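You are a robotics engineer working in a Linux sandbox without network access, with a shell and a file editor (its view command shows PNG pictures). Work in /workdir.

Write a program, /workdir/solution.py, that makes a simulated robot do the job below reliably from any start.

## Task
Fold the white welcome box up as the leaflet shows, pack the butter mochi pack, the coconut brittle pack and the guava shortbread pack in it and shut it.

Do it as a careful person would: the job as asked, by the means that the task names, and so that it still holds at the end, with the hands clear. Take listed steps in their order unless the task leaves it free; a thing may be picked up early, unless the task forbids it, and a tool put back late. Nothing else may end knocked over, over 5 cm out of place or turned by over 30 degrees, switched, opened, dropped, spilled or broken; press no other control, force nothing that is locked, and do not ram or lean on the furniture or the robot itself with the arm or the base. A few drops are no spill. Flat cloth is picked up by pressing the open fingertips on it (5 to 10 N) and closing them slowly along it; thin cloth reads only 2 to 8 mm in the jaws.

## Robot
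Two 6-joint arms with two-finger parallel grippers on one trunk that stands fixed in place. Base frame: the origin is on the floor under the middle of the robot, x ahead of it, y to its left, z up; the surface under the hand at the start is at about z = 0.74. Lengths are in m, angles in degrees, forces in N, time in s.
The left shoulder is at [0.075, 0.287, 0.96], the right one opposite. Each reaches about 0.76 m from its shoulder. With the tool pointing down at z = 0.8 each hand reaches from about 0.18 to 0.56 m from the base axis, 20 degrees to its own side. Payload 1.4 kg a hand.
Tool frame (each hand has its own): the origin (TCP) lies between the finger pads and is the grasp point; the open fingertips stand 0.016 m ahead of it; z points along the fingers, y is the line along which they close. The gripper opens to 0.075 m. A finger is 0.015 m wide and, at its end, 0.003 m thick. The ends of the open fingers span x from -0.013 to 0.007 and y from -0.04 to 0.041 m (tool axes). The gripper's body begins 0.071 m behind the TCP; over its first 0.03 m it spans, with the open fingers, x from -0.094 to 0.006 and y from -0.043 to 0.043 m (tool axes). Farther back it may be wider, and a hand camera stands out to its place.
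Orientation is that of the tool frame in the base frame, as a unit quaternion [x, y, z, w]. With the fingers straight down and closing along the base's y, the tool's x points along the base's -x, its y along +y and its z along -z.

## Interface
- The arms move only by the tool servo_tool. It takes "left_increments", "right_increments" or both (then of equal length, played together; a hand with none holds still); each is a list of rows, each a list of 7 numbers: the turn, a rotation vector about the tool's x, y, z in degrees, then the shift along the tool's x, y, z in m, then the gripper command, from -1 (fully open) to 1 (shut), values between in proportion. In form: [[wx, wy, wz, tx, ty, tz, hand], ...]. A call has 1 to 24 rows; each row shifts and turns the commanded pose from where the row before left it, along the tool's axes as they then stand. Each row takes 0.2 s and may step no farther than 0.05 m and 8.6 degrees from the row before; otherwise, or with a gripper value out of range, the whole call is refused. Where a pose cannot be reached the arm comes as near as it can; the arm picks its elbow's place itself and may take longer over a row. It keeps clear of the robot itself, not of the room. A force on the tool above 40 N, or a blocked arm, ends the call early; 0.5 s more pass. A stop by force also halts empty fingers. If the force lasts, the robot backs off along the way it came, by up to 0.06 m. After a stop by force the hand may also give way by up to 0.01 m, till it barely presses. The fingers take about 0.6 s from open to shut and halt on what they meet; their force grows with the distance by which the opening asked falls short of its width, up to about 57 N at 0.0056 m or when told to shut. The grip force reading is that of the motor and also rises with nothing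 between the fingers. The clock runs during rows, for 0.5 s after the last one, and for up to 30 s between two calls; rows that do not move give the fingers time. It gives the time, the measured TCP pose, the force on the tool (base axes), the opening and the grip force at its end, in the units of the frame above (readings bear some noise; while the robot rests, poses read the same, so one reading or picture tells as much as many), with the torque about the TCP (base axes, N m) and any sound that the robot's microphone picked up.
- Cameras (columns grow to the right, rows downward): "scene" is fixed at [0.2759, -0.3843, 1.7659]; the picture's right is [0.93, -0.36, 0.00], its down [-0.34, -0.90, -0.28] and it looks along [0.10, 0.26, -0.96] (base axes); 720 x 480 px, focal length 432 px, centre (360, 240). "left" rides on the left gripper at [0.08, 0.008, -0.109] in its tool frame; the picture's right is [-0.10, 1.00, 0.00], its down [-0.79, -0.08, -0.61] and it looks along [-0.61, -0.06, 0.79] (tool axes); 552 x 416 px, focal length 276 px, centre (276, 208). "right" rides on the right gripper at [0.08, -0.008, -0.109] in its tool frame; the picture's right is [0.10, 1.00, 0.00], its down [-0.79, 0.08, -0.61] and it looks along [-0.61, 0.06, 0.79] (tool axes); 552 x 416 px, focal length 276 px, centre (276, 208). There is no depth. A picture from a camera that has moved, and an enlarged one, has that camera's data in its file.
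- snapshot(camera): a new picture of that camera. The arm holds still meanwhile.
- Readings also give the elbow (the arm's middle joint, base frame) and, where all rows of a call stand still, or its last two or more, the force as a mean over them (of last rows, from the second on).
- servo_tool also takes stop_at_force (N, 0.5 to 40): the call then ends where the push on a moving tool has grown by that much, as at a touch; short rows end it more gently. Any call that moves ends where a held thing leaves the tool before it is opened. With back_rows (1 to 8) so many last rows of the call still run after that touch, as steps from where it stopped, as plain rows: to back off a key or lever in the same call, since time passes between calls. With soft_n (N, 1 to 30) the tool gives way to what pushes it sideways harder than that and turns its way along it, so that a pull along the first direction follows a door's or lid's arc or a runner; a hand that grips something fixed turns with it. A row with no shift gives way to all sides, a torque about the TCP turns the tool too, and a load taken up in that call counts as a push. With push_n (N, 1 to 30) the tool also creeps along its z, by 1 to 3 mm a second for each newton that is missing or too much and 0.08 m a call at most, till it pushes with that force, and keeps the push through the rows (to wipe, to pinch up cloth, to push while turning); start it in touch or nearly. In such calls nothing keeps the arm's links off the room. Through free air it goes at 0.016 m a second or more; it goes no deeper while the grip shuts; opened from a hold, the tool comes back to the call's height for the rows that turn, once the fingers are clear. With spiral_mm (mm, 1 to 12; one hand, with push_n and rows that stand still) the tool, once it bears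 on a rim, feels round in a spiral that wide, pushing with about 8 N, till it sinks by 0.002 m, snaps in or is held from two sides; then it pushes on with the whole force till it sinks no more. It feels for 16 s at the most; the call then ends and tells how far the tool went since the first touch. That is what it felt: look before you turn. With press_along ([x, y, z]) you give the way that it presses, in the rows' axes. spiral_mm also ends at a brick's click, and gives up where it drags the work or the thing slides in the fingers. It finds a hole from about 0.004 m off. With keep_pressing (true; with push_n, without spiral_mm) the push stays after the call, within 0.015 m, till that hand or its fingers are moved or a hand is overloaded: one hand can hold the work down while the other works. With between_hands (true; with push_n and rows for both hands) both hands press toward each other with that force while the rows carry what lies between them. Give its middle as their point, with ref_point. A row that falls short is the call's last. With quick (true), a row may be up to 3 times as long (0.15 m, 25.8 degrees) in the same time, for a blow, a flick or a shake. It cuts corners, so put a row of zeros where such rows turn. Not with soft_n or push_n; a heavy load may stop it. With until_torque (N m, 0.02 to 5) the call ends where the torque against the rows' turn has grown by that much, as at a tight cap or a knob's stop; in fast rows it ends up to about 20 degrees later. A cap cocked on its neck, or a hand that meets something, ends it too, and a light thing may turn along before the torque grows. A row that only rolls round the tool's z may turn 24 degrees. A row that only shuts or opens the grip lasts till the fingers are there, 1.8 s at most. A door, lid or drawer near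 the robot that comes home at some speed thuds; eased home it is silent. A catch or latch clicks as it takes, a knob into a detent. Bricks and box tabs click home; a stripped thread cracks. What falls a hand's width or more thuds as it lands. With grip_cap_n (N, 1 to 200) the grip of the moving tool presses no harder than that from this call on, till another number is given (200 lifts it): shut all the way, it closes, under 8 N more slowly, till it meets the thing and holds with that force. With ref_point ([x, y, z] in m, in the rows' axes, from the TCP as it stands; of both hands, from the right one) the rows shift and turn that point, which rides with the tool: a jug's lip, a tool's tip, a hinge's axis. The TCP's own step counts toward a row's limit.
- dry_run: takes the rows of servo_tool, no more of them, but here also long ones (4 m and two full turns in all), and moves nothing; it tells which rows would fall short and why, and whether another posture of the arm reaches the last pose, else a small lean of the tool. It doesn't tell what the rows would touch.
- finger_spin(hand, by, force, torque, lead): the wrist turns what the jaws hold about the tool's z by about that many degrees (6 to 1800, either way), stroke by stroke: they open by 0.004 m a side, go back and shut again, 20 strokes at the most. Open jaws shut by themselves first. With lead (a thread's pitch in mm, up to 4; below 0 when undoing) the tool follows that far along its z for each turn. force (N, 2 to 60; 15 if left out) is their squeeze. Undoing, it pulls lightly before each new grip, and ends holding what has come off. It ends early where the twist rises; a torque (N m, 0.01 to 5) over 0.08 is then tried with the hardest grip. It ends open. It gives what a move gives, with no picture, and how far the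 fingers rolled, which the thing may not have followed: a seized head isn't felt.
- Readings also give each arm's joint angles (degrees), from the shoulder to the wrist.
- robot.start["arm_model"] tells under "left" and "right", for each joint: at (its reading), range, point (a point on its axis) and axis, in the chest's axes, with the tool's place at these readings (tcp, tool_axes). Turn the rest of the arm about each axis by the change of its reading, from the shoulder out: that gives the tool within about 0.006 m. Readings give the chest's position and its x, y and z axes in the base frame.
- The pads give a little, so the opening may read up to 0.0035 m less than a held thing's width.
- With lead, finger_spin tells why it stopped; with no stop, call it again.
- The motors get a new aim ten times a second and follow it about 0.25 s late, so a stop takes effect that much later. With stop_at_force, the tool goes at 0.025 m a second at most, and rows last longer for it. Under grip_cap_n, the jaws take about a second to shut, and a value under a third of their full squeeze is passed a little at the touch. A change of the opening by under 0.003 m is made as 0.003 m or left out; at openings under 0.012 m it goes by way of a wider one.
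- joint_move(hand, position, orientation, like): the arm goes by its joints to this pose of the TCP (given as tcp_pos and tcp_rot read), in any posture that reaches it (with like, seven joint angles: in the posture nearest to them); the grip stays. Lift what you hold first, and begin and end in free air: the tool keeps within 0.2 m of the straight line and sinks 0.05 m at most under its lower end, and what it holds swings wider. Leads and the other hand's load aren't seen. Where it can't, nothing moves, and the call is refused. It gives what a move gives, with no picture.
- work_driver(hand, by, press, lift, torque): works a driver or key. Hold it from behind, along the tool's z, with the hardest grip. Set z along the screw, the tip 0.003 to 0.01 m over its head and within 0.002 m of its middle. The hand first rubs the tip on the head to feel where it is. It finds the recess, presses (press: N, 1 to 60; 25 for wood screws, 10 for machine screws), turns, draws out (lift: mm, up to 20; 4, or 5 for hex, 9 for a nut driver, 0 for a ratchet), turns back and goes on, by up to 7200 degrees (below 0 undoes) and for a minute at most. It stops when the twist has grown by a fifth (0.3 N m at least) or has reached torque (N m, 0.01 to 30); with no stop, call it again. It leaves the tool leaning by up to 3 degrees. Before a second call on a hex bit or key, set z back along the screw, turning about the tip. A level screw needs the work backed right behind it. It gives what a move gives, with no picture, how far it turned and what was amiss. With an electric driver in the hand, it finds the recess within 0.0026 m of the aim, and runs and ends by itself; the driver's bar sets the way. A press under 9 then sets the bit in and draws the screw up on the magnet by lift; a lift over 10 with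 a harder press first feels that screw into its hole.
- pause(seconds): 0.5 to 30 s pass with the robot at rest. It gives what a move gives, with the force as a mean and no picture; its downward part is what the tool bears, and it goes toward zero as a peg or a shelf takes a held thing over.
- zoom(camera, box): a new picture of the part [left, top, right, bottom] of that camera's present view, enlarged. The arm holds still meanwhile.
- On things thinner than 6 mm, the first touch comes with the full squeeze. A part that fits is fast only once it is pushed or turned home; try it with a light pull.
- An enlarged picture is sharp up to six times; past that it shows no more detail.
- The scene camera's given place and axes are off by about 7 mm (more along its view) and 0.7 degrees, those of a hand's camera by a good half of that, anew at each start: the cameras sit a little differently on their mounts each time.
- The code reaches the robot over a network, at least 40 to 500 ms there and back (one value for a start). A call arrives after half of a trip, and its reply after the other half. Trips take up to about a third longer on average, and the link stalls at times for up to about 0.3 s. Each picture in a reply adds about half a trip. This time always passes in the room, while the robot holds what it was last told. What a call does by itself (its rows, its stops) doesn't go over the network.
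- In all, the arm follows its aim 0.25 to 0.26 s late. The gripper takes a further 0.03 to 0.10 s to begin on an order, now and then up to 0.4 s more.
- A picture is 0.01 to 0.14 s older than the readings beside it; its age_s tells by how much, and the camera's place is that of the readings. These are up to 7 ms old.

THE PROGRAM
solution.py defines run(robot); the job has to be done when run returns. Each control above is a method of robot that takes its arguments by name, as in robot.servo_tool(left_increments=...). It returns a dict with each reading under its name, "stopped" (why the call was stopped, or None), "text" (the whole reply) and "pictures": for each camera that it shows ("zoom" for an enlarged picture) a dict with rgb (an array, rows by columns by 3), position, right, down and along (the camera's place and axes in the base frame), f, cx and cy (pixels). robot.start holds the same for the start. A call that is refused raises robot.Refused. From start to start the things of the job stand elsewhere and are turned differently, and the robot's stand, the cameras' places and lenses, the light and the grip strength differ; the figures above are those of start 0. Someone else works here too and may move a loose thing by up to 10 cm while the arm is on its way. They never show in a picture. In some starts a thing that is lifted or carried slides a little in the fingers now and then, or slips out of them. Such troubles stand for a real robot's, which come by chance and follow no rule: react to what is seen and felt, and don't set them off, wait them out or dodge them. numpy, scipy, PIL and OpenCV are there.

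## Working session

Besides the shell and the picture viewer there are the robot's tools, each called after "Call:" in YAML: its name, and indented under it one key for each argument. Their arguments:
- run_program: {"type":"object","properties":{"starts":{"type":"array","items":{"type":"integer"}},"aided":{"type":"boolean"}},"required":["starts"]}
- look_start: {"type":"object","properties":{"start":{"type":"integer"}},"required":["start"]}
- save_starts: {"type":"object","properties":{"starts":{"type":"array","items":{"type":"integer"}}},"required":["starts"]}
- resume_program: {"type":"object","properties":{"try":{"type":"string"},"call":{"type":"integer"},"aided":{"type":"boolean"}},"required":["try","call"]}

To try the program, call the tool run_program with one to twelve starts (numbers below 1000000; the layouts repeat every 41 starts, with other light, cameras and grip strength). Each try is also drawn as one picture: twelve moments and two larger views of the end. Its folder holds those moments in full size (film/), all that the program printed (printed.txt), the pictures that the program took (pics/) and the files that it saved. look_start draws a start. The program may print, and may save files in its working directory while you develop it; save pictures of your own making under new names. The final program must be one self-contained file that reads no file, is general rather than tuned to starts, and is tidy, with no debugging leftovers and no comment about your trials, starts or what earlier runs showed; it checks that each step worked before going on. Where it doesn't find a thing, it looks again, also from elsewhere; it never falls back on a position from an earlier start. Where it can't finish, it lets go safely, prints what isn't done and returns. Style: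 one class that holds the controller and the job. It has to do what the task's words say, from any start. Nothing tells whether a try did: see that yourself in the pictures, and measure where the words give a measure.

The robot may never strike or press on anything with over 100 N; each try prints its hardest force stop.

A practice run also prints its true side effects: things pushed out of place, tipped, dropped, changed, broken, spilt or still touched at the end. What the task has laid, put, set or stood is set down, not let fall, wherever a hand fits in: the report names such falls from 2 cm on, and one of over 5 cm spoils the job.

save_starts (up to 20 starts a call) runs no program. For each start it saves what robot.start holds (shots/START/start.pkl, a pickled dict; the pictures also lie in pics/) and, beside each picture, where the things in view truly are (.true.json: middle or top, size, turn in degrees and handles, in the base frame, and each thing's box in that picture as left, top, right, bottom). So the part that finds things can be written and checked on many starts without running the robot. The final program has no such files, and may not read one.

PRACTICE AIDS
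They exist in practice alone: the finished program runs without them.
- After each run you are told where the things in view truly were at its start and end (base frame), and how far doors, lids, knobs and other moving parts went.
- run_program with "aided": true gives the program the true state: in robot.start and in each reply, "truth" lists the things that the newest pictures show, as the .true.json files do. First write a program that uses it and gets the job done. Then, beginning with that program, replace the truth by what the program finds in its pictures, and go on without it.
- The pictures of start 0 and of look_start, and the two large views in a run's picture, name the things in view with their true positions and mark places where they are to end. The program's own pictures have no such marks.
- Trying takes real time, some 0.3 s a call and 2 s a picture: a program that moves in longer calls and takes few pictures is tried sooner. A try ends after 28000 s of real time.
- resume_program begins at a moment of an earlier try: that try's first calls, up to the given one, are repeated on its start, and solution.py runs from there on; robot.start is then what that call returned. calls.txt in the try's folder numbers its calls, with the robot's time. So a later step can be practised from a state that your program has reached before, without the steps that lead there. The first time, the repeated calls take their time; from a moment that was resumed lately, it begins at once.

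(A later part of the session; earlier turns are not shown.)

```bash
cd /workdir; ls -R runs/003_start2; cat runs/003_start2/calls.txt; head -c 3000 runs/003_start2/printed.txt
```

```text
runs/003_start2:
calls.txt
film
film.png
pics
printed.txt
solution.py

runs/003_start2/film:
00_0s.png
01_0s.png
02_7s.png
03_7s.png
04_7s.png
05_7s.png
06_7s.png
07_7s.png
08_7s.png
09_7s.png
10_13s.png
11_13s.png

runs/003_start2/pics:
000_left.json
000_left.png
000_right.json
000_right.png
000_scene.json
000_scene.png
004_scene.json
004_scene.png
005_zoom.json
005_zoom.png
006_zoom.json
006_zoom.png
007_zoom.json
007_zoom.png
008_zoom.json
008_zoom.png
009_zoom.json
009_zoom.png
010_zoom.json
010_zoom.png
011_zoom.json
011_zoom.png
012_zoom.json
012_zoom.png
1 2.7 s servo_tool
2 7.0 s servo_tool
3 7.4 s snapshot
4 8.0 s zoom
5 8.6 s zoom
6 9.2 s zoom
7 9.8 s zoom
8 10.4 s zoom
9 11.0 s zoom
10 11.6 s zoom
11 12.2 s zoom
t: 2.7
left_tcp_pos: [0.2489, 0.5012, 0.9988]
left_tcp_rot: [0.001, 1.0, 0.002, -0.002]
left_force: [-2.4, -3.3, -2.5]
left_wrist_torque: [0.04, 0.02, 0.07]
left_grip_width: 0.0749
left_grip_force: 0.0
left_joint angles: [-40.6, 7.8, 0.0, 92.0, 80.2, 90.4, -40.7]
left_elbow: [0.1029, 0.3361, 1.222]
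right_tcp_pos: [0.2677, -0.0608, 0.9785]
right_tcp_rot: [-0.003, 1.0, 0.0, 0.003]
right_force: [-0.3, 0.1, 0.3]
right_wrist_torque: [0.0, 0.01, 0.0]
right_grip_width: 0.0749
right_grip_force: 0.2
right_joint angles: [43.7, 16.3, 0.0, 86.1, 77.3, 90.3, 43.4]
right_elbow: [0.1279, -0.2349, 1.213]
left joints allow a turn about the tool's z of: [70.0, -170.0]
chest position: [-0.0001, -0.0002, 0.9599]
chest axes: [[1.0, 0.0, 0.0], [0.0, 1.0, 0.0], [0.0, 0.0, 1.0]] dict_keys([])
t: 7.0
left_tcp_pos: [0.2494, 0.5013, 0.9989]
left_tcp_rot: [0.001, 1.0, 0.002, -0.001]
left_force: [-3.2, -2.3, -1.1]
left_wrist_torque: [0.02, 0.03, 0.03]
left_grip_width: 0.0749
left_grip_force: 0.1
left_joint angles: [-40.6, 7.9, 0.0, 91.9, 80.1, 90.3, -40.7]
left_elbow: [0.1029, 0.3361, 1.222]
right_tcp_pos: [0.1995, -0.5512, 1.0007]
right_tcp_rot: [0.0, 1.0, -0.004, 0.003]
right_force: [-2.3, 3.8, -2.3]
right_wrist_torque: [-0.04, 0.05, -0.07]
right_grip_width: 0.0749
right_grip_force: 0.1
right_joint angles: [-53.8, 8.2, 0.0, 91.0, 80.3, 90.1, -53.8]
right_elbow: [0.094, -0.347, 1.2209]
right joints allow a turn about the tool's z of: [180.0, -60.0]
chest position: [-0.0001, -0.0002, 0.9599]
chest axes: [[1.0, 0.0, 0.0], [0.0, 1.0, 0.0], [0.0, 0.0, 1.0]]
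dict_keys(['stopped', 'text', 'taken', 'truth', 'pictures']) taken
{'name': 'white welcome box', 'centre': [0.478, -0.1, 0.741], 'size': [0.173, 0.183, 0.003], 'yaw': 169.0, 'tilt': 0, 'foot_top_z': [0.74, 0.743]}
{'name': 'butter mochi pack', 'centre': [0.445, 0.218, 0.751], 'size': [0.044, 0.115, 0.022], 'yaw': -91.0, 'tilt': 0, 'foot_top_z': [0.74, 0.762]}
{'name': 'white welcome box inside', 'top': [0.478, -0.102, 0.743], 'size': [0.146, 0.146], 'yaw': 169.0}
{'name': 'coconut brittle pack', 'centre': [0.611, 0.229, 0.749], 'size': [0.04, 0.115, 0.018], 'yaw': -109.0, 'tilt': 0, 'foot_top_z': [0.74, 0.758]}
{'name': 'guava shortbread pack', 'centre': [0.529, 0.146, 0.75], 'size': [0.042, 0.115, 0.02], 'yaw': -87.0, 'tilt': 0, 'foot_top_z': [0.74, 0.76]}
{'name': 'white welcome box lid flap', 'centre': [0.413, -0.426, 0.741], 'handles': [[0.411, -0.438, 0.741]], 'moves': 'turns', 'axis': [-0.98, 0.19, 0.0], 'pivot': [0.417, -0.407, 0.741], 'now': 0.0, 'shut_open': [90.0, 0.0]}
{'name': 'white welcome box right lid wing', 'centre': [0.334, -0.305, 0.741], 'handles': [[0.319, -0.313, 0.741]], 'moves': 'turns', 'axis': [0.19, 0.98, 0.0], 'pivot': [0.353, -0.306, 0.741], 'now': 0.0, 'shut_open': [90.0, 0.0]}
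{'name': 'white welcome box lid', 'centre': [0.434, -0.322, 0.741], 'moves': 'turns', 'axis': [-0.98, 0.19, 0.0], 'pivot': [0.451, -0.237, 0.741], 'now': 0.0, 'shut_open': [90.0, 0.0]}
2.40 times; it has an f, cx and cy o
```

View /workdir/runs/003_start2/pics/005_zoom.png

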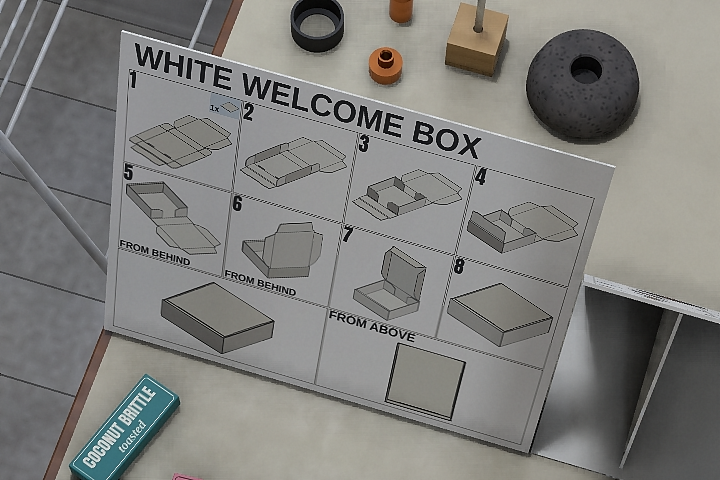

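View /workdir/runs/003_start2/pics/006_zoom.png

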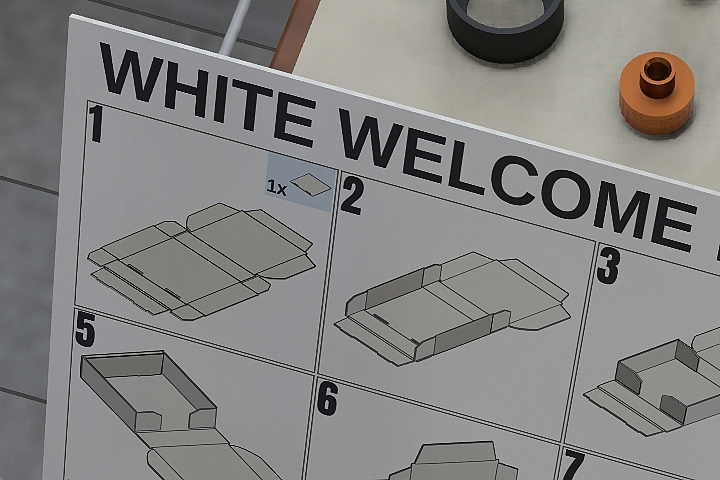

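View /workdir/runs/003_start2/pics/007_zoom.png

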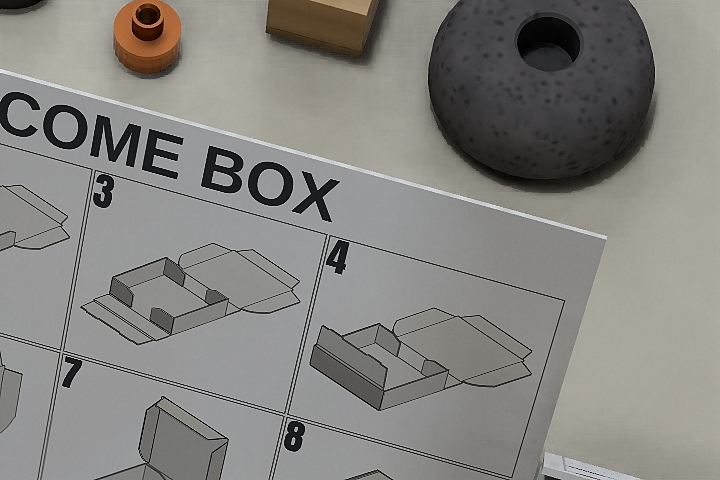

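View /workdir/runs/003_start2/pics/008_zoom.png

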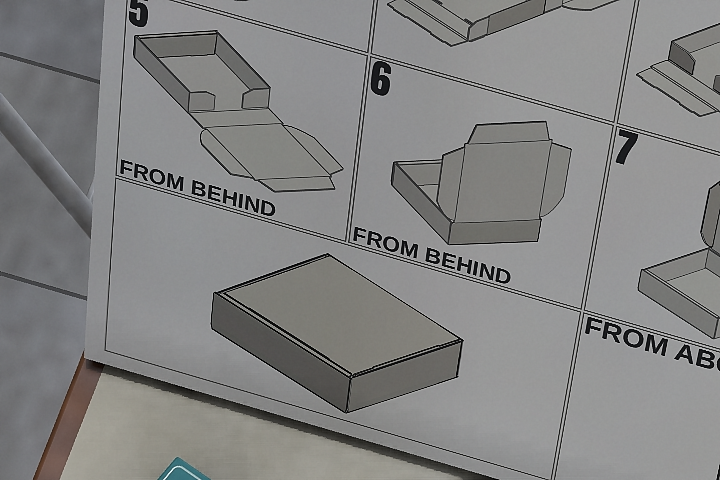

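View /workdir/runs/003_start2/pics/009_zoom.png

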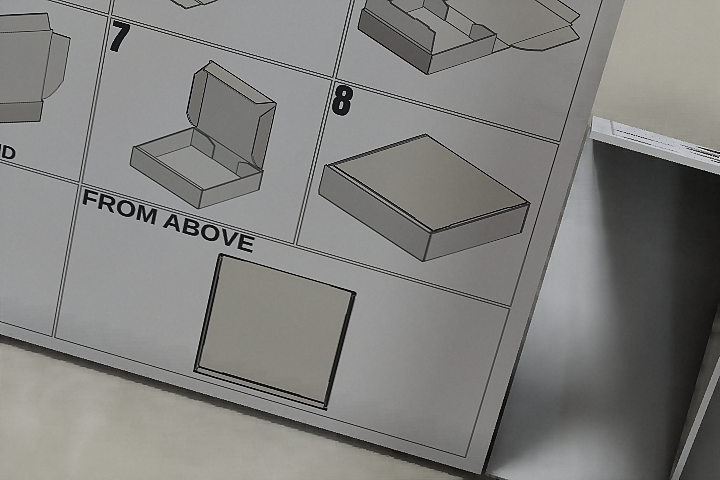

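View /workdir/runs/003_start2/pics/010_zoom.png

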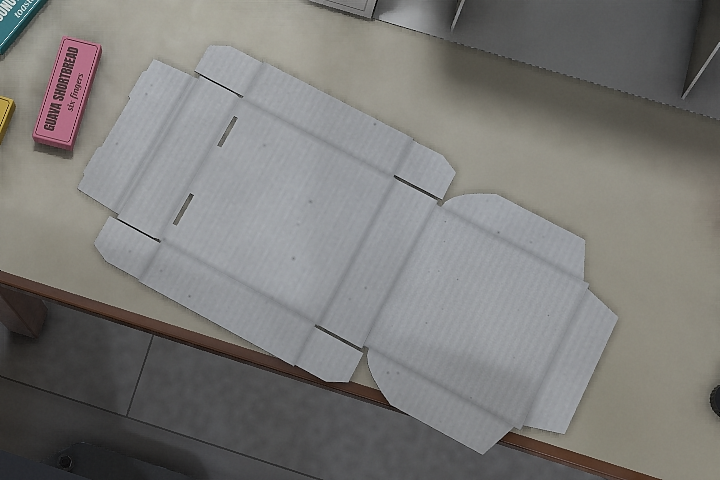

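View /workdir/runs/003_start2/pics/011_zoom.png

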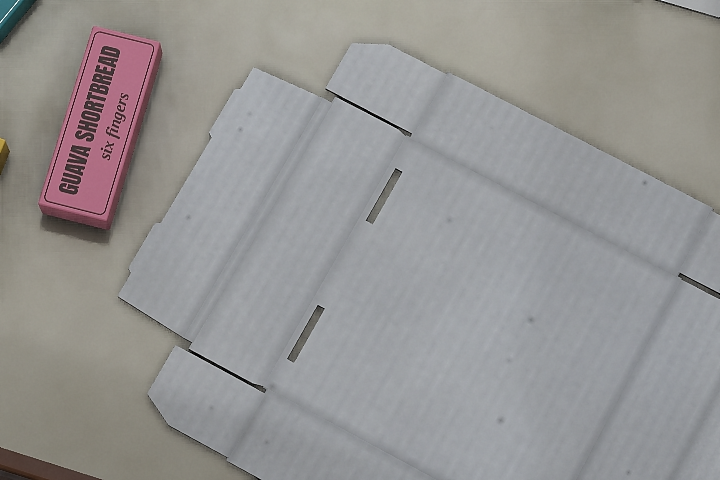

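```bash
cd /workdir; python3 -c "
import pkgutil; print([m.name for m in pkgutil.iter_modules() if 'site-packages' in str(m.module_finder)])
import cv2, scipy, numpy; print(cv2.__version__, scipy.__version__, numpy.__version__)"; which gcc g++ cc
mkdir -p dev; cat > dev/geo.py <<'EOF'
import json, numpy as np, glob, collections
D=collections.defaultdict(list)
for s in range(20):
    T={}
    for f in glob.glob(f'shots/{s}/pics/*.true.json'):
        for t in json.load(open(f))['things']: T[t['name']]=t
    b=T['white welcome box']; c=np.array(b['centre'])
    # refine yaw
    ys=[]
    for n,t in T.items():
        if n.endswith('back wall') or n.endswith('box lid') or n.endswith('lid flap'):
            d=np.array(t['centre'])-c; ys.append((np.arctan2(d[1],d[0])-np.pi/2,np.linalg.norm(d)**2))
    y=np.average([a for a,w in ys],weights=[w for a,w in ys])
    R=np.array([[np.cos(y),-np.sin(y),0],[np.sin(y),np.cos(y),0],[0,0,1]])
    for n,t in T.items():
        if 'pivot' in t:
            D[n].append(np.r_[R.T@(np.array(t['pivot'])-c),R.T@(np.array(t['centre'])-c),R.T@np.array(t['axis']), R.T@(np.array(t['handles'][0])-c) if 'handles' in t else [0,0,0]])
np.set_printoptions(precision=1,suppress=True,linewidth=200)
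for n,v in D.items():
    v=np.array(v); m=v.mean(0)
    print(n[18:].ljust(18),len(v),'pivot',m[:2]*1000,'centre',m[3:5]*1000,'axis',m[6:9],'handle',m[9:11]*1000,'sd',v.std(0)[[0,1,3,4]]*1000)
EOF
python3 dev/geo.py
cat > dev/rect.py <<'EOF'
import json, numpy as np, cv2, pickle
def proj(c,P):
    d=P-np.array(c['position']); z=d@np.array(c['along'])
    return np.stack([c['cx']+c['f']*(d@np.array(c['right']))/z, c['cy']+c['f']*(d@np.array(c['down']))/z],-1)
ims=[]
for s in range(20):
    d=pickle.load(open(f'shots/{s}/start.pkl','rb')); c=d['pictures']['scene']
    X,Y=np.meshgrid(np.arange(0.9,0.0,-0.004),np.arange(0.5,-0.9,-0.004),indexing='ij')
    uv=proj(c,np.stack([X,Y,0*X+0.74],-1)).astype(np.float32)
    im=cv2.remap(c['rgb'],uv[...,0],uv[...,1],cv2.INTER_LINEAR)
    cv2.line(im,(125,0),(125,225),(0,255,0),1); cv2.line(im,(0,150),(350,150),(0,255,0),1)
    cv2.putText(im,str(s),(5,20),0,0.7,(255,0,0),2)
    ims.append(im)
cv2.imwrite('pics/rect.png',np.vstack([np.hstack(ims[i:i+4]) for i in range(0,20,4)])[...,::-1])
EOF
python3 dev/rect.py
```

```text
['OpenGL', 'PIL', 'absl', 'etils', 'fsspec', 'glfw', 'importlib_resources', 'mujoco', 'numpy', 'scipy', 'typing_extensions', 'zipp']
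4.12.0 1.16.1 2.3.5
right side         20 pivot [86.5  0. ] centre [110.8   0.1] axis [ 0. -1.  0.] handle [0. 0.] sd [0.3 0.5 0.3 0.5]
right back ear     20 pivot [111.4  88.2] centre [110.5 115.2] axis [1. 0. 0.] handle [106.3 135.7] sd [0.3 0.5 0.3 0.5]
right front ear    20 pivot [111.5 -88. ] centre [ 110.6 -117.5] axis [-1. -0.  0.] handle [ 106.4 -140.1] sd [0.5 0.5 0.5 0.5]
back wall          20 pivot [-0.  91.5] centre [  0.1 115.8] axis [1. 0. 0.] handle [0. 0.] sd [0.3 0.4 0.2 0.5]
right lid wing     20 pivot [ 82.  226.4] centre [100.7 229.5] axis [ 0. -1.  0.] handle [114.  240.4] sd [0.4 0.5 0.5 0.5]
front wall         20 pivot [  0.2 -91.6] centre [   0.1 -115.8] axis [-1. -0.  0.] handle [0. 0.] sd [0.5 0.5 0.5 0.3]
wall top           20 pivot [   0.2 -139.7] centre [   0.2 -143.2] axis [-1. -0.  0.] handle [0. 0.] sd [0.6 0.4 0.7 0.4]
inner wall         20 pivot [   0.  -146.4] centre [   0.2 -170.1] axis [-1. -0.  0.] handle [   0.1 -185.8] sd [0.6 0.4 0.7 0.3]
lid                14 pivot [ -0.1 139.6] centre [ -0.1 226.3] axis [1. 0. 0.] handle [0. 0.] sd [0.4 0.4 0.1 0.4]
left side          18 pivot [-86.3  -0.1] centre [-110.6    0. ] axis [-0.  1.  0.] handle [0. 0.] sd [0.3 0.4 0.3 0.5]
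left back ear      16 pivot [-111.2   88. ] centre [-110.5  115. ] axis [1. 0. 0.] handle [-100.6  135.6] sd [0.4 0.4 0.3 0.6]
lid flap           1 pivot [  0.1 312.1] centre [  0.1 331.5] axis [ 1. -0.  0.] handle [  1.  344.2] sd [0. 0. 0. 0.]
left front ear     9 pivot [-111.1  -88.4] centre [-110.4 -117.7] axis [-1. -0.  0.] handle [-100.6 -140.3] sd [0.6 0.5 0.5 0.4]which: no gcc in (/usr/local/sbin:/usr/local/bin:/usr/sbin:/usr/bin:/sbin:/bin)
which: no g++ in (/usr/local/sbin:/usr/local/bin:/usr/sbin:/usr/bin:/sbin:/bin)
which: no cc in (/usr/local/sbin:/usr/local/bin:/usr/sbin:/usr/bin:/sbin:/bin)
```

View /workdir/pics/rect.png

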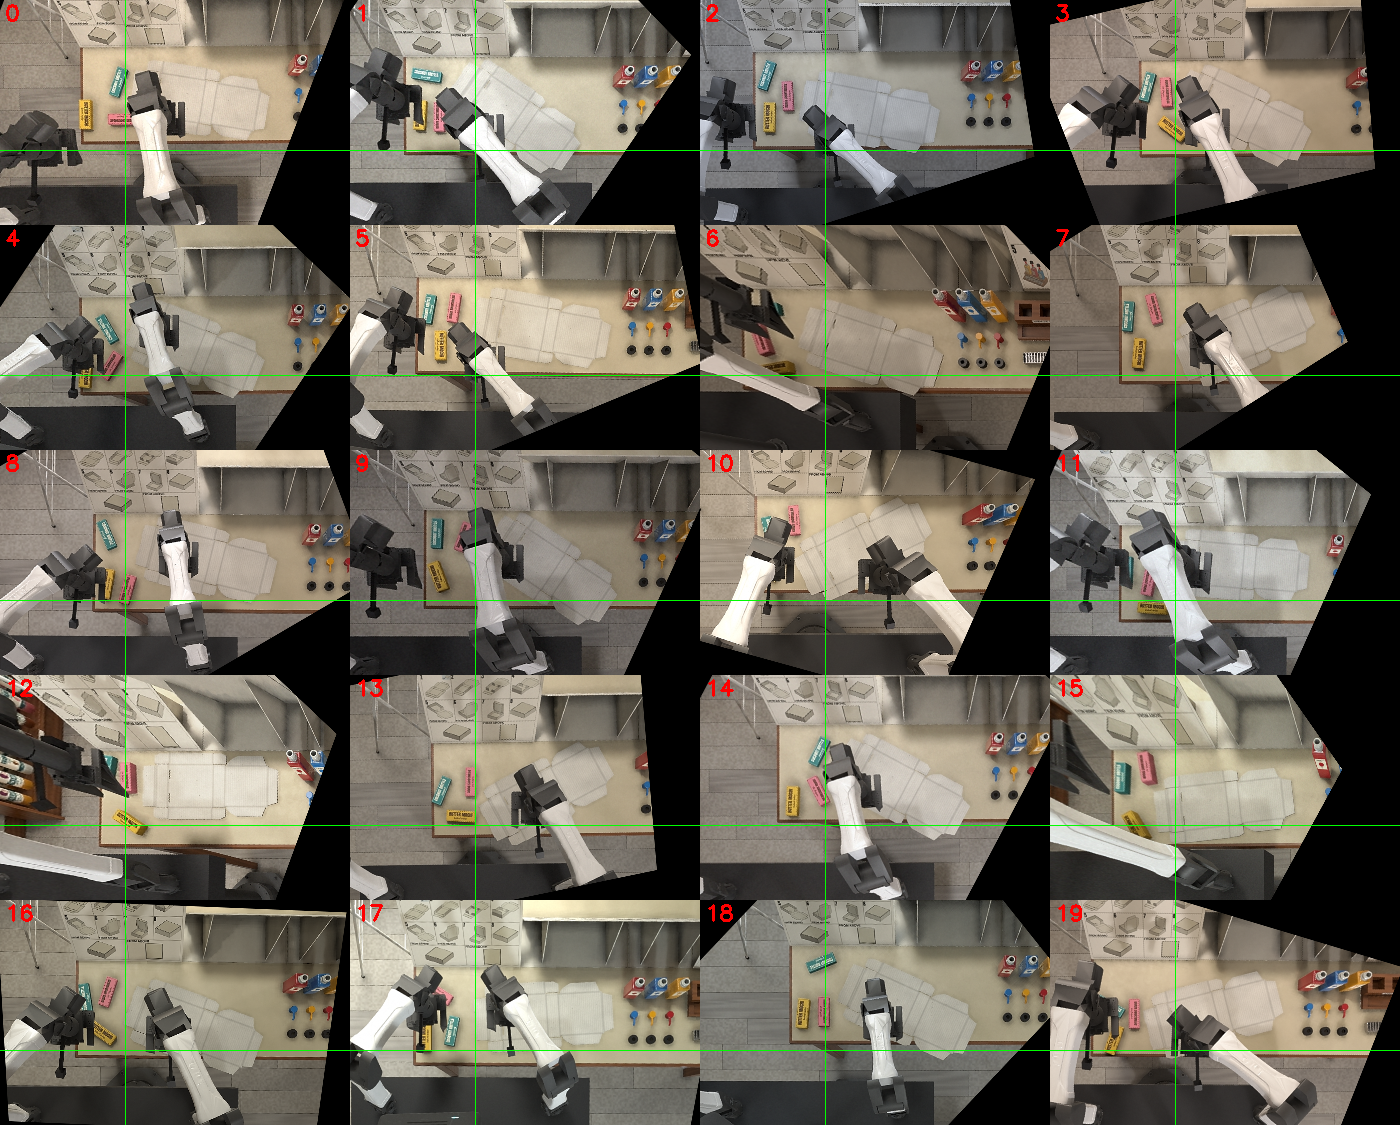

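```bash
cd /workdir; python3 -c "import mujoco; print(mujoco.__version__)"
cat > dev/kin.py <<'EOF'
import numpy as np
from scipy.spatial.transform import Rotation as Rot
def rodr(a,t):
    K=np.array([[0,-a[2],a[1]],[a[2],0,-a[0]],[-a[1],a[0],0]]); return np.eye(3)+np.sin(t)*K+(1-np.cos(t))*K@K
class Arm:
    def __init__(s,m,chest=(0,0,0.96)):
        k=[0,1,3,4,5,6]
        s.at=np.radians(np.array(m['at'])[k]); s.rng=np.radians(np.array(m['range'])[k])
        s.pt=np.array(m['point'])[k]+chest; s.ax=np.array(m['axis'])[k]; s.ax/=np.linalg.norm(s.ax,axis=1)[:,None]
        s.tcp=np.array(m['tcp'])+chest; s.R=Rot.from_matrix(np.array(m['tool_axes']).T).as_matrix()
    def fk(s,q,full=False):
        R=np.eye(3); t=np.zeros(3); P=[];A=[]
        for i in range(6):
            P.append(R@s.pt[i]+t); A.append(R@s.ax[i])
            Q=rodr(s.ax[i],q[i]-s.at[i]); t=t+R@(s.pt[i]-Q@s.pt[i]); R=R@Q
        p=R@s.tcp+t
        if full: return p,R@s.R,np.array(P),np.array(A)
        return p,R@s.R
    def ik(s,p,R,q0=None,it=60):
        q=s.at.copy() if q0 is None else np.array(q0,float)
        for i in range(it):
            pp,RR,P,A=s.fk(q,True)
            e=np.r_[p-pp,0.2*Rot.from_matrix(R@RR.T).as_rotvec()]
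            if np.linalg.norm(e)<1e-5: break
            J=np.vstack([np.cross(A,pp-P).T,0.2*A.T])
            dq=J.T@np.linalg.solve(J@J.T+1e-4*np.eye(6),e)
            dq*=min(1,0.4/np.abs(dq).max())
            q=np.clip(q+dq,s.rng[:,0],s.rng[:,1])
        return q,np.linalg.norm(e)
def frame(z,x):
    z=np.array(z,float); z/=np.linalg.norm(z); x=np.array(x,float); x-=z*(x@z); x/=np.linalg.norm(x)
    return np.stack([x,np.cross(z,x),z],1)
EOF
cat > dev/lib.py <<'EOF'
import numpy as np
from scipy.spatial.transform import Rotation as Rot
from kin import *
np.set_printoptions(precision=4,suppress=True,linewidth=200)
class Bot:
    def __init__(s,robot):
        s.r=robot; s.st=robot.start; s.g={h:1-2*s.st[h+'_grip_width']/0.075 for h in('left','right')}
        s.g={h:float(np.clip(v,-1,1)) for h,v in s.g.items()}
    def pose(s,h): return np.array(s.st[h+'_tcp_pos']),Rot.from_quat(s.st[h+'_tcp_rot']).as_matrix()
    def rows(s,h,way,n=None,step=0.03,ang=7):
        p0,R0=s.pose(h); rows=[]
        for w in way:
            p,R,g=(list(w)+[None,None])[:3]
            p=p0 if p is None else np.array(p,float); R=R0 if R is None else R
            if g is not None: s.g[h]=g
            rv=Rot.from_matrix(R0.T@R).as_rotvec()
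            m=n or int(max(1,np.ceil(np.linalg.norm(p-p0)/step),np.ceil(np.degrees(np.linalg.norm(rv))/ang)))
            for i in range(m):
                Ri=R0@Rot.from_rotvec(rv*i/m).as_matrix()
                rows.append([float(x) for x in (*np.degrees(rv/m),*(Ri.T@(p-p0)/m),s.g[h])])
            p0,R0=p,R
        return rows
    def go(s,left=None,right=None,step=0.03,ang=7,n=None,**kw):
        rr={h:s.rows(h,w,n,step,ang) for h,w in(('left',left),('right',right)) if w}
        m=max(len(r) for r in rr.values())
        for h in rr: rr[h]+=[[0]*6+[s.g[h]]]*(m-len(rr[h]))
        for i in range(0,m,24):
            s.st=s.r.servo_tool(**{h+'_increments':r[i:i+24] for h,r in rr.items()},**kw)
            if s.st['stopped']: print('STOP',s.st['stopped']); break
        return s.st
    def show(s,*hs):
        for h in hs or ('left','right'):
            p,R=s.pose(h); print(h,'t',s.st['t'],'p',p,'z',R[:,2].round(3),'x',R[:,0].round(3),'F',s.st[h+'_force'],'w',s.st[h+'_grip_width'],'q',s.st[h+'_joint angles'])
        extra=[l for l in s.st['text'].split('\n') if not l.startswith(('left','right','t:','chest'))]
        if extra: print('  ',extra)
    def zoom_at(s,P,size,cam='scene',c=None):
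        c=c or s.r.start['pictures'][cam]
        d=np.array(P)-c['position']; z=d@c['along']; u=c['cx']+c['f']*(d@c['right'])/z; v=c['cy']+c['f']*(d@c['down'])/z
        H,W=c['rgb'].shape[:2]
        h=min(H/2,c['f']*size/z/2); w=h*W/H
        u=np.clip(u,w,W-w); v=np.clip(v,h,H-h)
        return s.r.zoom(camera=cam,box=[int(u-w),int(v-h),int(u+w),int(v+h)])
EOF
cat > solution.py <<'EOF'
import sys; sys.path.insert(0,'/workdir/dev')
from lib import *
def run(robot):
    b=Bot(robot)
    b.go(left=[([0.25,0.45,1.0],)],right=[([0.25,-0.5,1.0],)]); b.show()
    for P in ([0.51,0.0,0.74],[0.48,-0.15,0.74],[0.44,-0.33,0.74]): b.zoom_at(P,0.33)
    # hands horizontal
    b.go(right=[([0.45,-0.2,1.0],frame([1,0.4,-0.05],[0,0,1]) @ np.diag([1,1,1]) if 0 else frame([1,0.4,-0.05],[0,0,-1]))]); b.show('right')
    b.zoom_at([0.40,-0.22,1.0],0.28)
    b.go(right=[([0.45,-0.2,1.0],frame([1,0.4,-0.05],[0.4,-1,0]))]); b.show('right')
    b.zoom_at([0.40,-0.22,1.0],0.28)
    b.go(right=[([0.45,-0.2,1.0],frame([1,0.4,-0.05],[0,0,-1]),1)]); b.show('right')
    b.zoom_at([0.40,-0.22,1.0],0.28)
    robot.snapshot(camera='right')
    b.go(left=[([0.42,0.02,1.0],frame([0.5,-1,0.3],[0,0,-1]))]); b.show('left')
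    robot.snapshot(camera='left')
    robot.snapshot(camera='scene')
EOF
```

```text
3.10.0
```

Call:
run_program:
  starts: [2]

```text
start 2: the program ran to its end; ended at 24 s after 14 calls; force stops 0; side effects: none; picture: runs/004_start2/film.png
truly, at the start (base frame, m): white welcome box middle [0.478, -0.1, 0.741], turned 169.0 degrees; butter mochi pack middle [0.445, 0.218, 0.751], turned -91.0 degrees; white welcome box inside top [0.478, -0.102, 0.743], turned 169.0 degrees; coconut brittle pack middle [0.611, 0.229, 0.749], turned -109.0 degrees; guava shortbread pack middle [0.529, 0.146, 0.75], turned -87.0 degrees; white welcome box right side middle [0.369, -0.078, 0.741], turned to 0.0 degrees (shut 90.0, open 0.0); white welcome box right back ear middle [0.347, -0.191, 0.741], turned to 0.0 degrees (shut 90.0, open 0.0); white welcome box right front ear middle [0.392, 0.037, 0.741], turned to -0.0 degrees (shut 90.0, open 0.0); white welcome box back wall middle [0.455, -0.213, 0.741], turned to -0.0 degrees (shut 90.0, open 0.0); white welcome box front wall middle [0.501, 0.014, 0.741], turned to -0.0 degrees (shut 90.0, open 0.0); white welcome box right lid wing middle [0.334, -0.305, 0.741], turned to 0.0 degrees (shut 90.0, open 0.0); white welcome box wall top middle [0.506, 0.041, 0.741], turned to -0.0 degrees (shut 90.0, open 0.0); white welcome box inner wall middle [0.511, 0.067, 0.741], turned to 0.0 degrees (shut 90.0, open 0.0); white welcome box lid middle [0.434, -0.322, 0.741], turned to 0.0 degrees (shut 90.0, open 0.0); white welcome box left side middle [0.587, -0.121, 0.741], turned to 0.0 degrees (shut 90.0, open 0.0); white welcome box left back ear middle [0.564, -0.234, 0.741], turned to 0.0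 degrees (shut 90.0, open 0.0)
truly, at the end (base frame, m): white welcome box middle [0.478, -0.1, 0.741], turned 169.0 degrees; butter mochi pack middle [0.445, 0.218, 0.751], turned -91.0 degrees; white welcome box inside top [0.478, -0.102, 0.743], turned 169.0 degrees; coconut brittle pack middle [0.611, 0.229, 0.749], turned -109.0 degrees; guava shortbread pack middle [0.529, 0.146, 0.75], turned -87.0 degrees; white welcome box right front ear middle [0.392, 0.037, 0.741], turned to -0.0 degrees (shut 90.0, open 0.0); white welcome box back wall middle [0.455, -0.213, 0.741], turned to -0.0 degrees (shut 90.0, open 0.0); white welcome box front wall middle [0.501, 0.014, 0.741], turned to -0.0 degrees (shut 90.0, open 0.0); white welcome box wall top middle [0.506, 0.041, 0.741], turned to -0.0 degrees (shut 90.0, open 0.0); white welcome box right back ear middle [0.347, -0.191, 0.741], turned to 0.0 degrees (shut 90.0, open 0.0); white welcome box inner wall middle [0.511, 0.067, 0.741], turned to 0.0 degrees (shut 90.0, open 0.0); white welcome box right side middle [0.369, -0.078, 0.741], turned to 0.0 degrees (shut 90.0, open 0.0); white welcome box lid middle [0.434, -0.322, 0.741], turned to 0.0 degrees (shut 90.0, open 0.0); white welcome box left back ear middle [0.564, -0.234, 0.741], turned to 0.0 degrees (shut 90.0, open 0.0); white welcome box right lid wing middle [0.334, -0.305, 0.741], turned to 0.0 degrees (shut 90.0, open 0.0); white welcome box left side middle [0.587, -0.121, 0.741], turned to 0.0 degrees (shut 90.0, open 0.0)
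truly, parts that move: white welcome box right side turns from 90 (shut) to 0 (open) degrees: 0 at the start, 0 to 0 on the way, 0 at the end; white welcome box right back ear turns from 90 (shut) to 0 (open) degrees: 0 at the start, 0 to 0 on the way, 0 at the end; white welcome box right front ear turns from 90 (shut) to 0 (open) degrees: -0 at the start, -0 to -0 on the way, -0 at the end; white welcome box back wall turns from 90 (shut) to 0 (open) degrees: -0 at the start, -0 to -0 on the way, -0 at the end; white welcome box front wall turns from 90 (shut) to 0 (open) degrees: -0 at the start, -0 to -0 on the way, -0 at the end; white welcome box right lid wing turns from 90 (shut) to 0 (open) degrees: 0 at the start, 0 to 0 on the way, 0 at the end; white welcome box wall top turns from 90 (shut) to 0 (open) degrees: -0 at the start, -0 to -0 on the way, -0 at the end; white welcome box inner wall turns from 90 (shut) to 0 (open) degrees: 0 at the start, 0 to 0 on the way, 0 at the end
left t 3.7 p [0.2498 0.4502 1.0001] z [-0.004  0.004 -1.   ] x [-1.    -0.     0.004] F [-1.4, -1.2, -1.2] w 0.0749 q [-32.5, 1.3, 0.0, 98.7, 80.0, 90.4, -32.5]
right t 3.7 p [ 0.2508 -0.5022  0.9992] z [ 0.004 -0.006 -1.   ] x [-1.     0.002 -0.004] F [-5.0, 2.6, -3.4] w 0.0749 q [-40.6, 7.9, 0.0, 91.7, 79.9, 90.2, -40.6]
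right t 9.0 p [ 0.4483 -0.1974  1.0039] z [ 0.922  0.385 -0.046] x [-0.043 -0.017 -0.999] F [-0.3, -0.8, 2.8] w 0.0749 q [9.4, -10.6, 0.0, 153.9, -50.6, 76.7, -0.6]
right t 13.1 p [ 0.45   -0.1988  0.9974] z [ 0.929  0.366 -0.046] x [ 0.366 -0.93  -0.01 ] F [1.5, -0.2, 3.6] w 0.0749 q [20.3, 1.8, 0.0, 160.5, -69.7, 88.8, -89.5]
right t 17.2 p [ 0.4503 -0.201   1.0019] z [ 0.93   0.366 -0.038] x [-0.031 -0.026 -0.999] F [0.1, 0.4, -4.6] w 0.0 q [9.4, -9.7, 0.0, 154.3, -52.3, 77.9, -1.2]
left t 22.7 p [0.4114 0.0361 1.0007] z [ 0.463 -0.867  0.186] x [ 0.058 -0.179 -0.982] F [-2.6, 1.2, 2.5] w 0.0749 q [22.4, 16.5, 0.0, 147.0, -87.4, 51.4, 10.6]
```

```bash
cd /workdir; ls runs/004_start2/pics/*.png; cat > dev/mont.py <<'EOF'
import sys, cv2, numpy as np
out=sys.argv[1]; cols=int(sys.argv[2]); fs=sys.argv[3:]
ims=[cv2.imread(f) for f in fs]
W=min(720,1500//cols); H=W*2//3
o=[]
for f,i in zip(fs,ims):
    s=min(W/i.shape[1],H/i.shape[0]); i=cv2.resize(i,None,fx=s,fy=s,interpolation=cv2.INTER_AREA)
    c=np.zeros((H,W,3),np.uint8); c[:i.shape[0],:i.shape[1]]=i[:H,:W]; cv2.putText(c,f.split('/')[-1][:-4],(4,16),0,0.5,(0,255,255),1); o.append(c)
while len(o)%cols: o.append(np.zeros_like(o[0]))
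cv2.imwrite(out,np.vstack([np.hstack(o[i:i+cols]) for i in range(0,len(o),cols)]))
EOF
python3 dev/mont.py pics/a.png 2 $(ls runs/004_start2/pics/*.png | tail -6)
```

```text
runs/004_start2/pics/000_left.png
runs/004_start2/pics/000_right.png
runs/004_start2/pics/000_scene.png
runs/004_start2/pics/002_zoom.png
runs/004_start2/pics/003_zoom.png
runs/004_start2/pics/004_zoom.png
runs/004_start2/pics/007_zoom.png
runs/004_start2/pics/010_zoom.png
runs/004_start2/pics/012_zoom.png
runs/004_start2/pics/013_right.png
runs/004_start2/pics/016_left.png
runs/004_start2/pics/017_scene.png
```

View /workdir/pics/a.png

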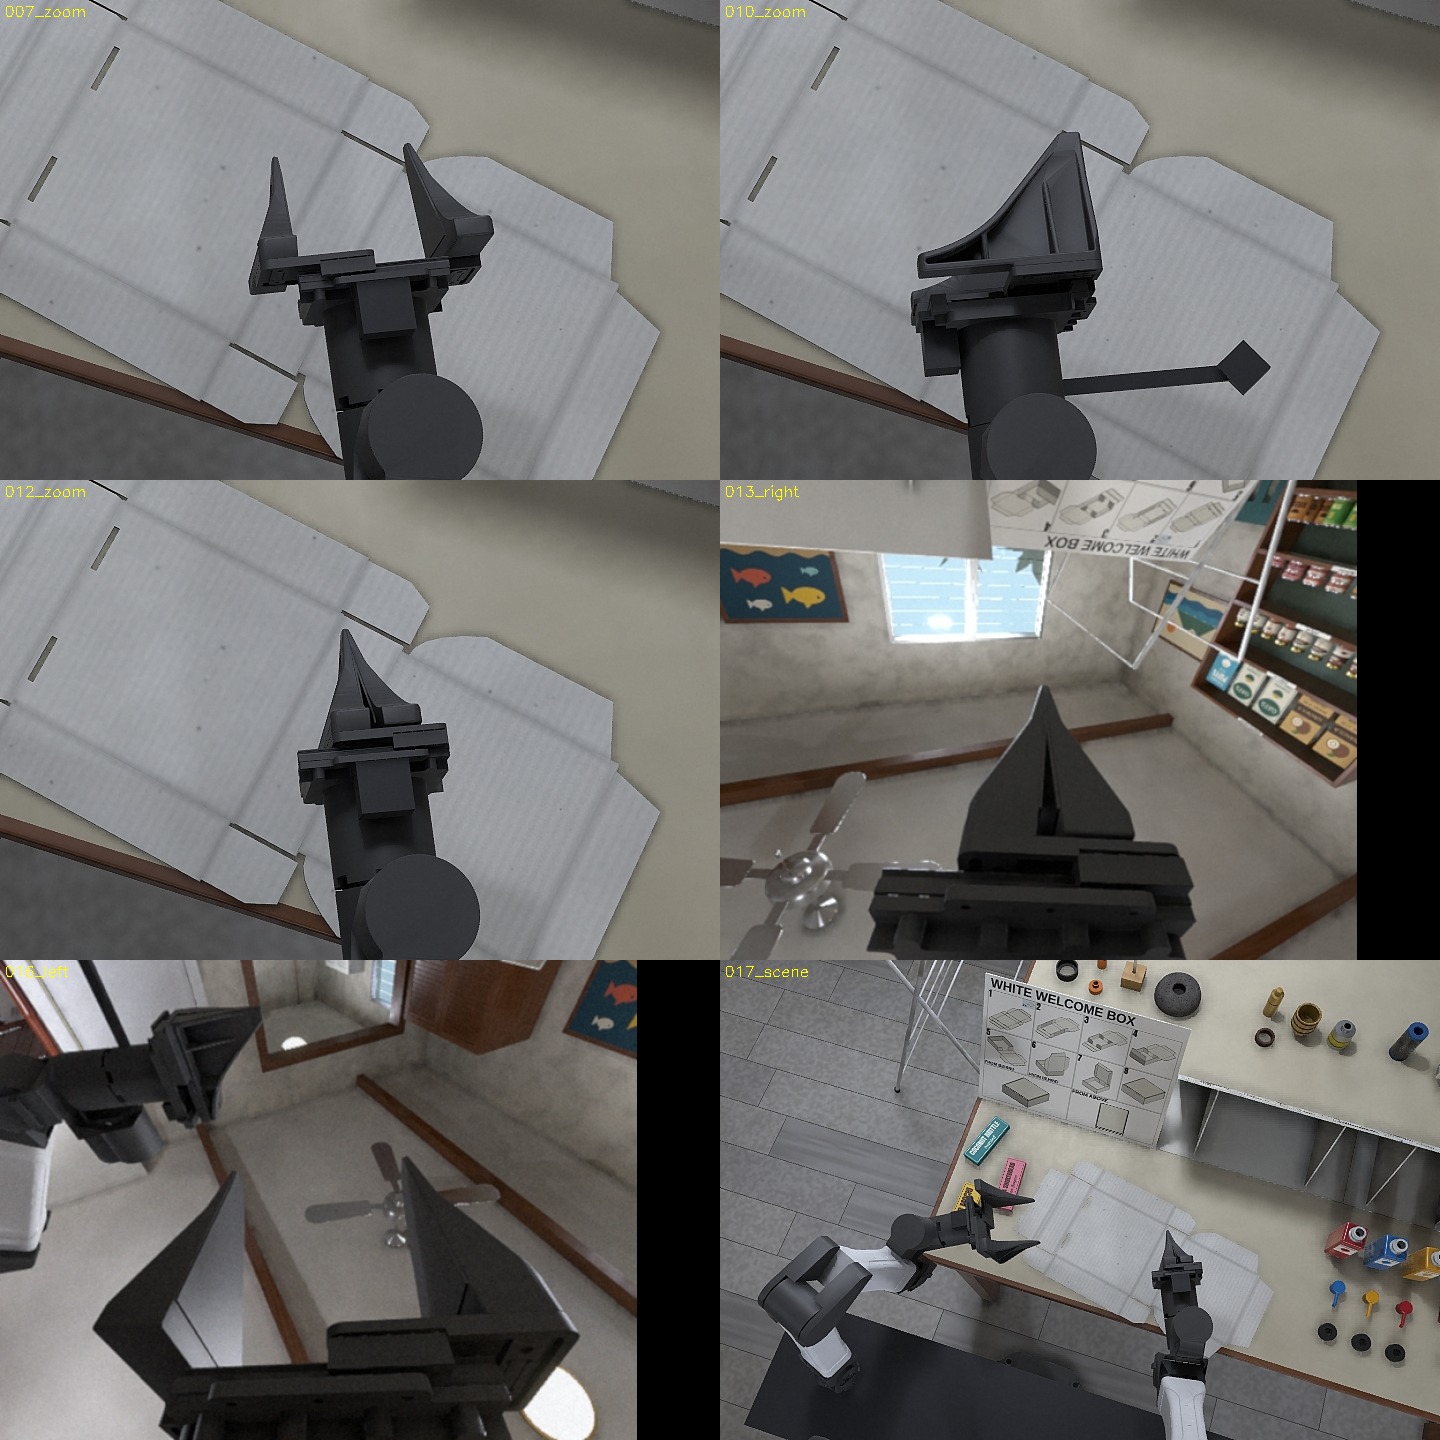

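```bash
cd /workdir; cat >> dev/lib.py <<'EOF'
    def truth(s,rep=None):
        rep=rep or s.st
        return {t['name'].replace('white welcome box','').strip() or 'box':t for t in rep.get('truth',[])}
    def ang(s,tag='',rep=None):
        T=s.truth(rep); b=T.get('box',{})
        print(tag,'t',s.st['t'],'box',b.get('centre'),b.get('yaw'),b.get('tilt'),' '.join('%s=%.0f'%(''.join(w[0] for w in n.split()),t['now']) for n,t in T.items() if 'now' in t))
    def boxframe(s,rep=None):
        b=s.truth(rep)['box']; y=np.radians(b['yaw'])
        R=np.array([[np.cos(y),-np.sin(y),0],[np.sin(y),np.cos(y),0],[0,0,1]]); c=np.array([*b['centre'][:2],0.74])
        return (lambda x,y,z=0: c+R@np.array([x,y,z])/1000), R
def az(a,el=0):
    a,el=np.radians(a),np.radians(el); return np.array([np.cos(a)*np.cos(el),np.sin(a)*np.cos(el),np.sin(el)])
def tip(p,R,y=0,x=-0.002): return np.array(p)-R@np.array([x,y,0.016])
EOF
cat > solution.py <<'EOF'
import sys; sys.path.insert(0,'/workdir/dev')
from lib import *
def run(robot):
    b=Bot(robot); b.ang('start')
    B,Rb=b.boxframe()
    RL=frame(az(-40,-55),az(140))
    d=-Rb[:,0]
    RR=frame(d*np.sin(0.6)+np.array([0,0,-np.cos(0.6)]),Rb[:,1])
    b.go(left=[(tip(B(-10,-30,80),RL),RL,1)],right=[(tip(B(150,30,80),RR),RR,1)]); b.show()
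    b.go(left=[(tip(B(-10,-30,15),RL),)],right=[(tip(B(150,30,15),RR),)]); b.show()
    for z in (8,3,-2,-7):
        b.go(left=[(tip(B(-10,-30,z),RL),)]); b.show('left')
    for z in (8,3,-2):
        b.go(right=[(tip(B(150,30,z),RR),)]); b.show('right')
    b.ang()
    robot.snapshot(camera='right')
    for x in (140,132,126):
        b.go(right=[(tip(B(x,30,-1),RR),)]); b.show('right'); b.ang()
    robot.snapshot(camera='right')
    for a in (10,20,35,50,70):
        r=40; b.go(right=[(tip(B(86.5+r*np.cos(np.radians(a)),30,r*np.sin(np.radians(a))),RR),)]); b.show('right'); b.ang(a)
    b.ang('',robot.snapshot(camera='right'))
    b.ang('',b.zoom_at(B(0,0),0.4))
EOF
```

```text
(no output)
```

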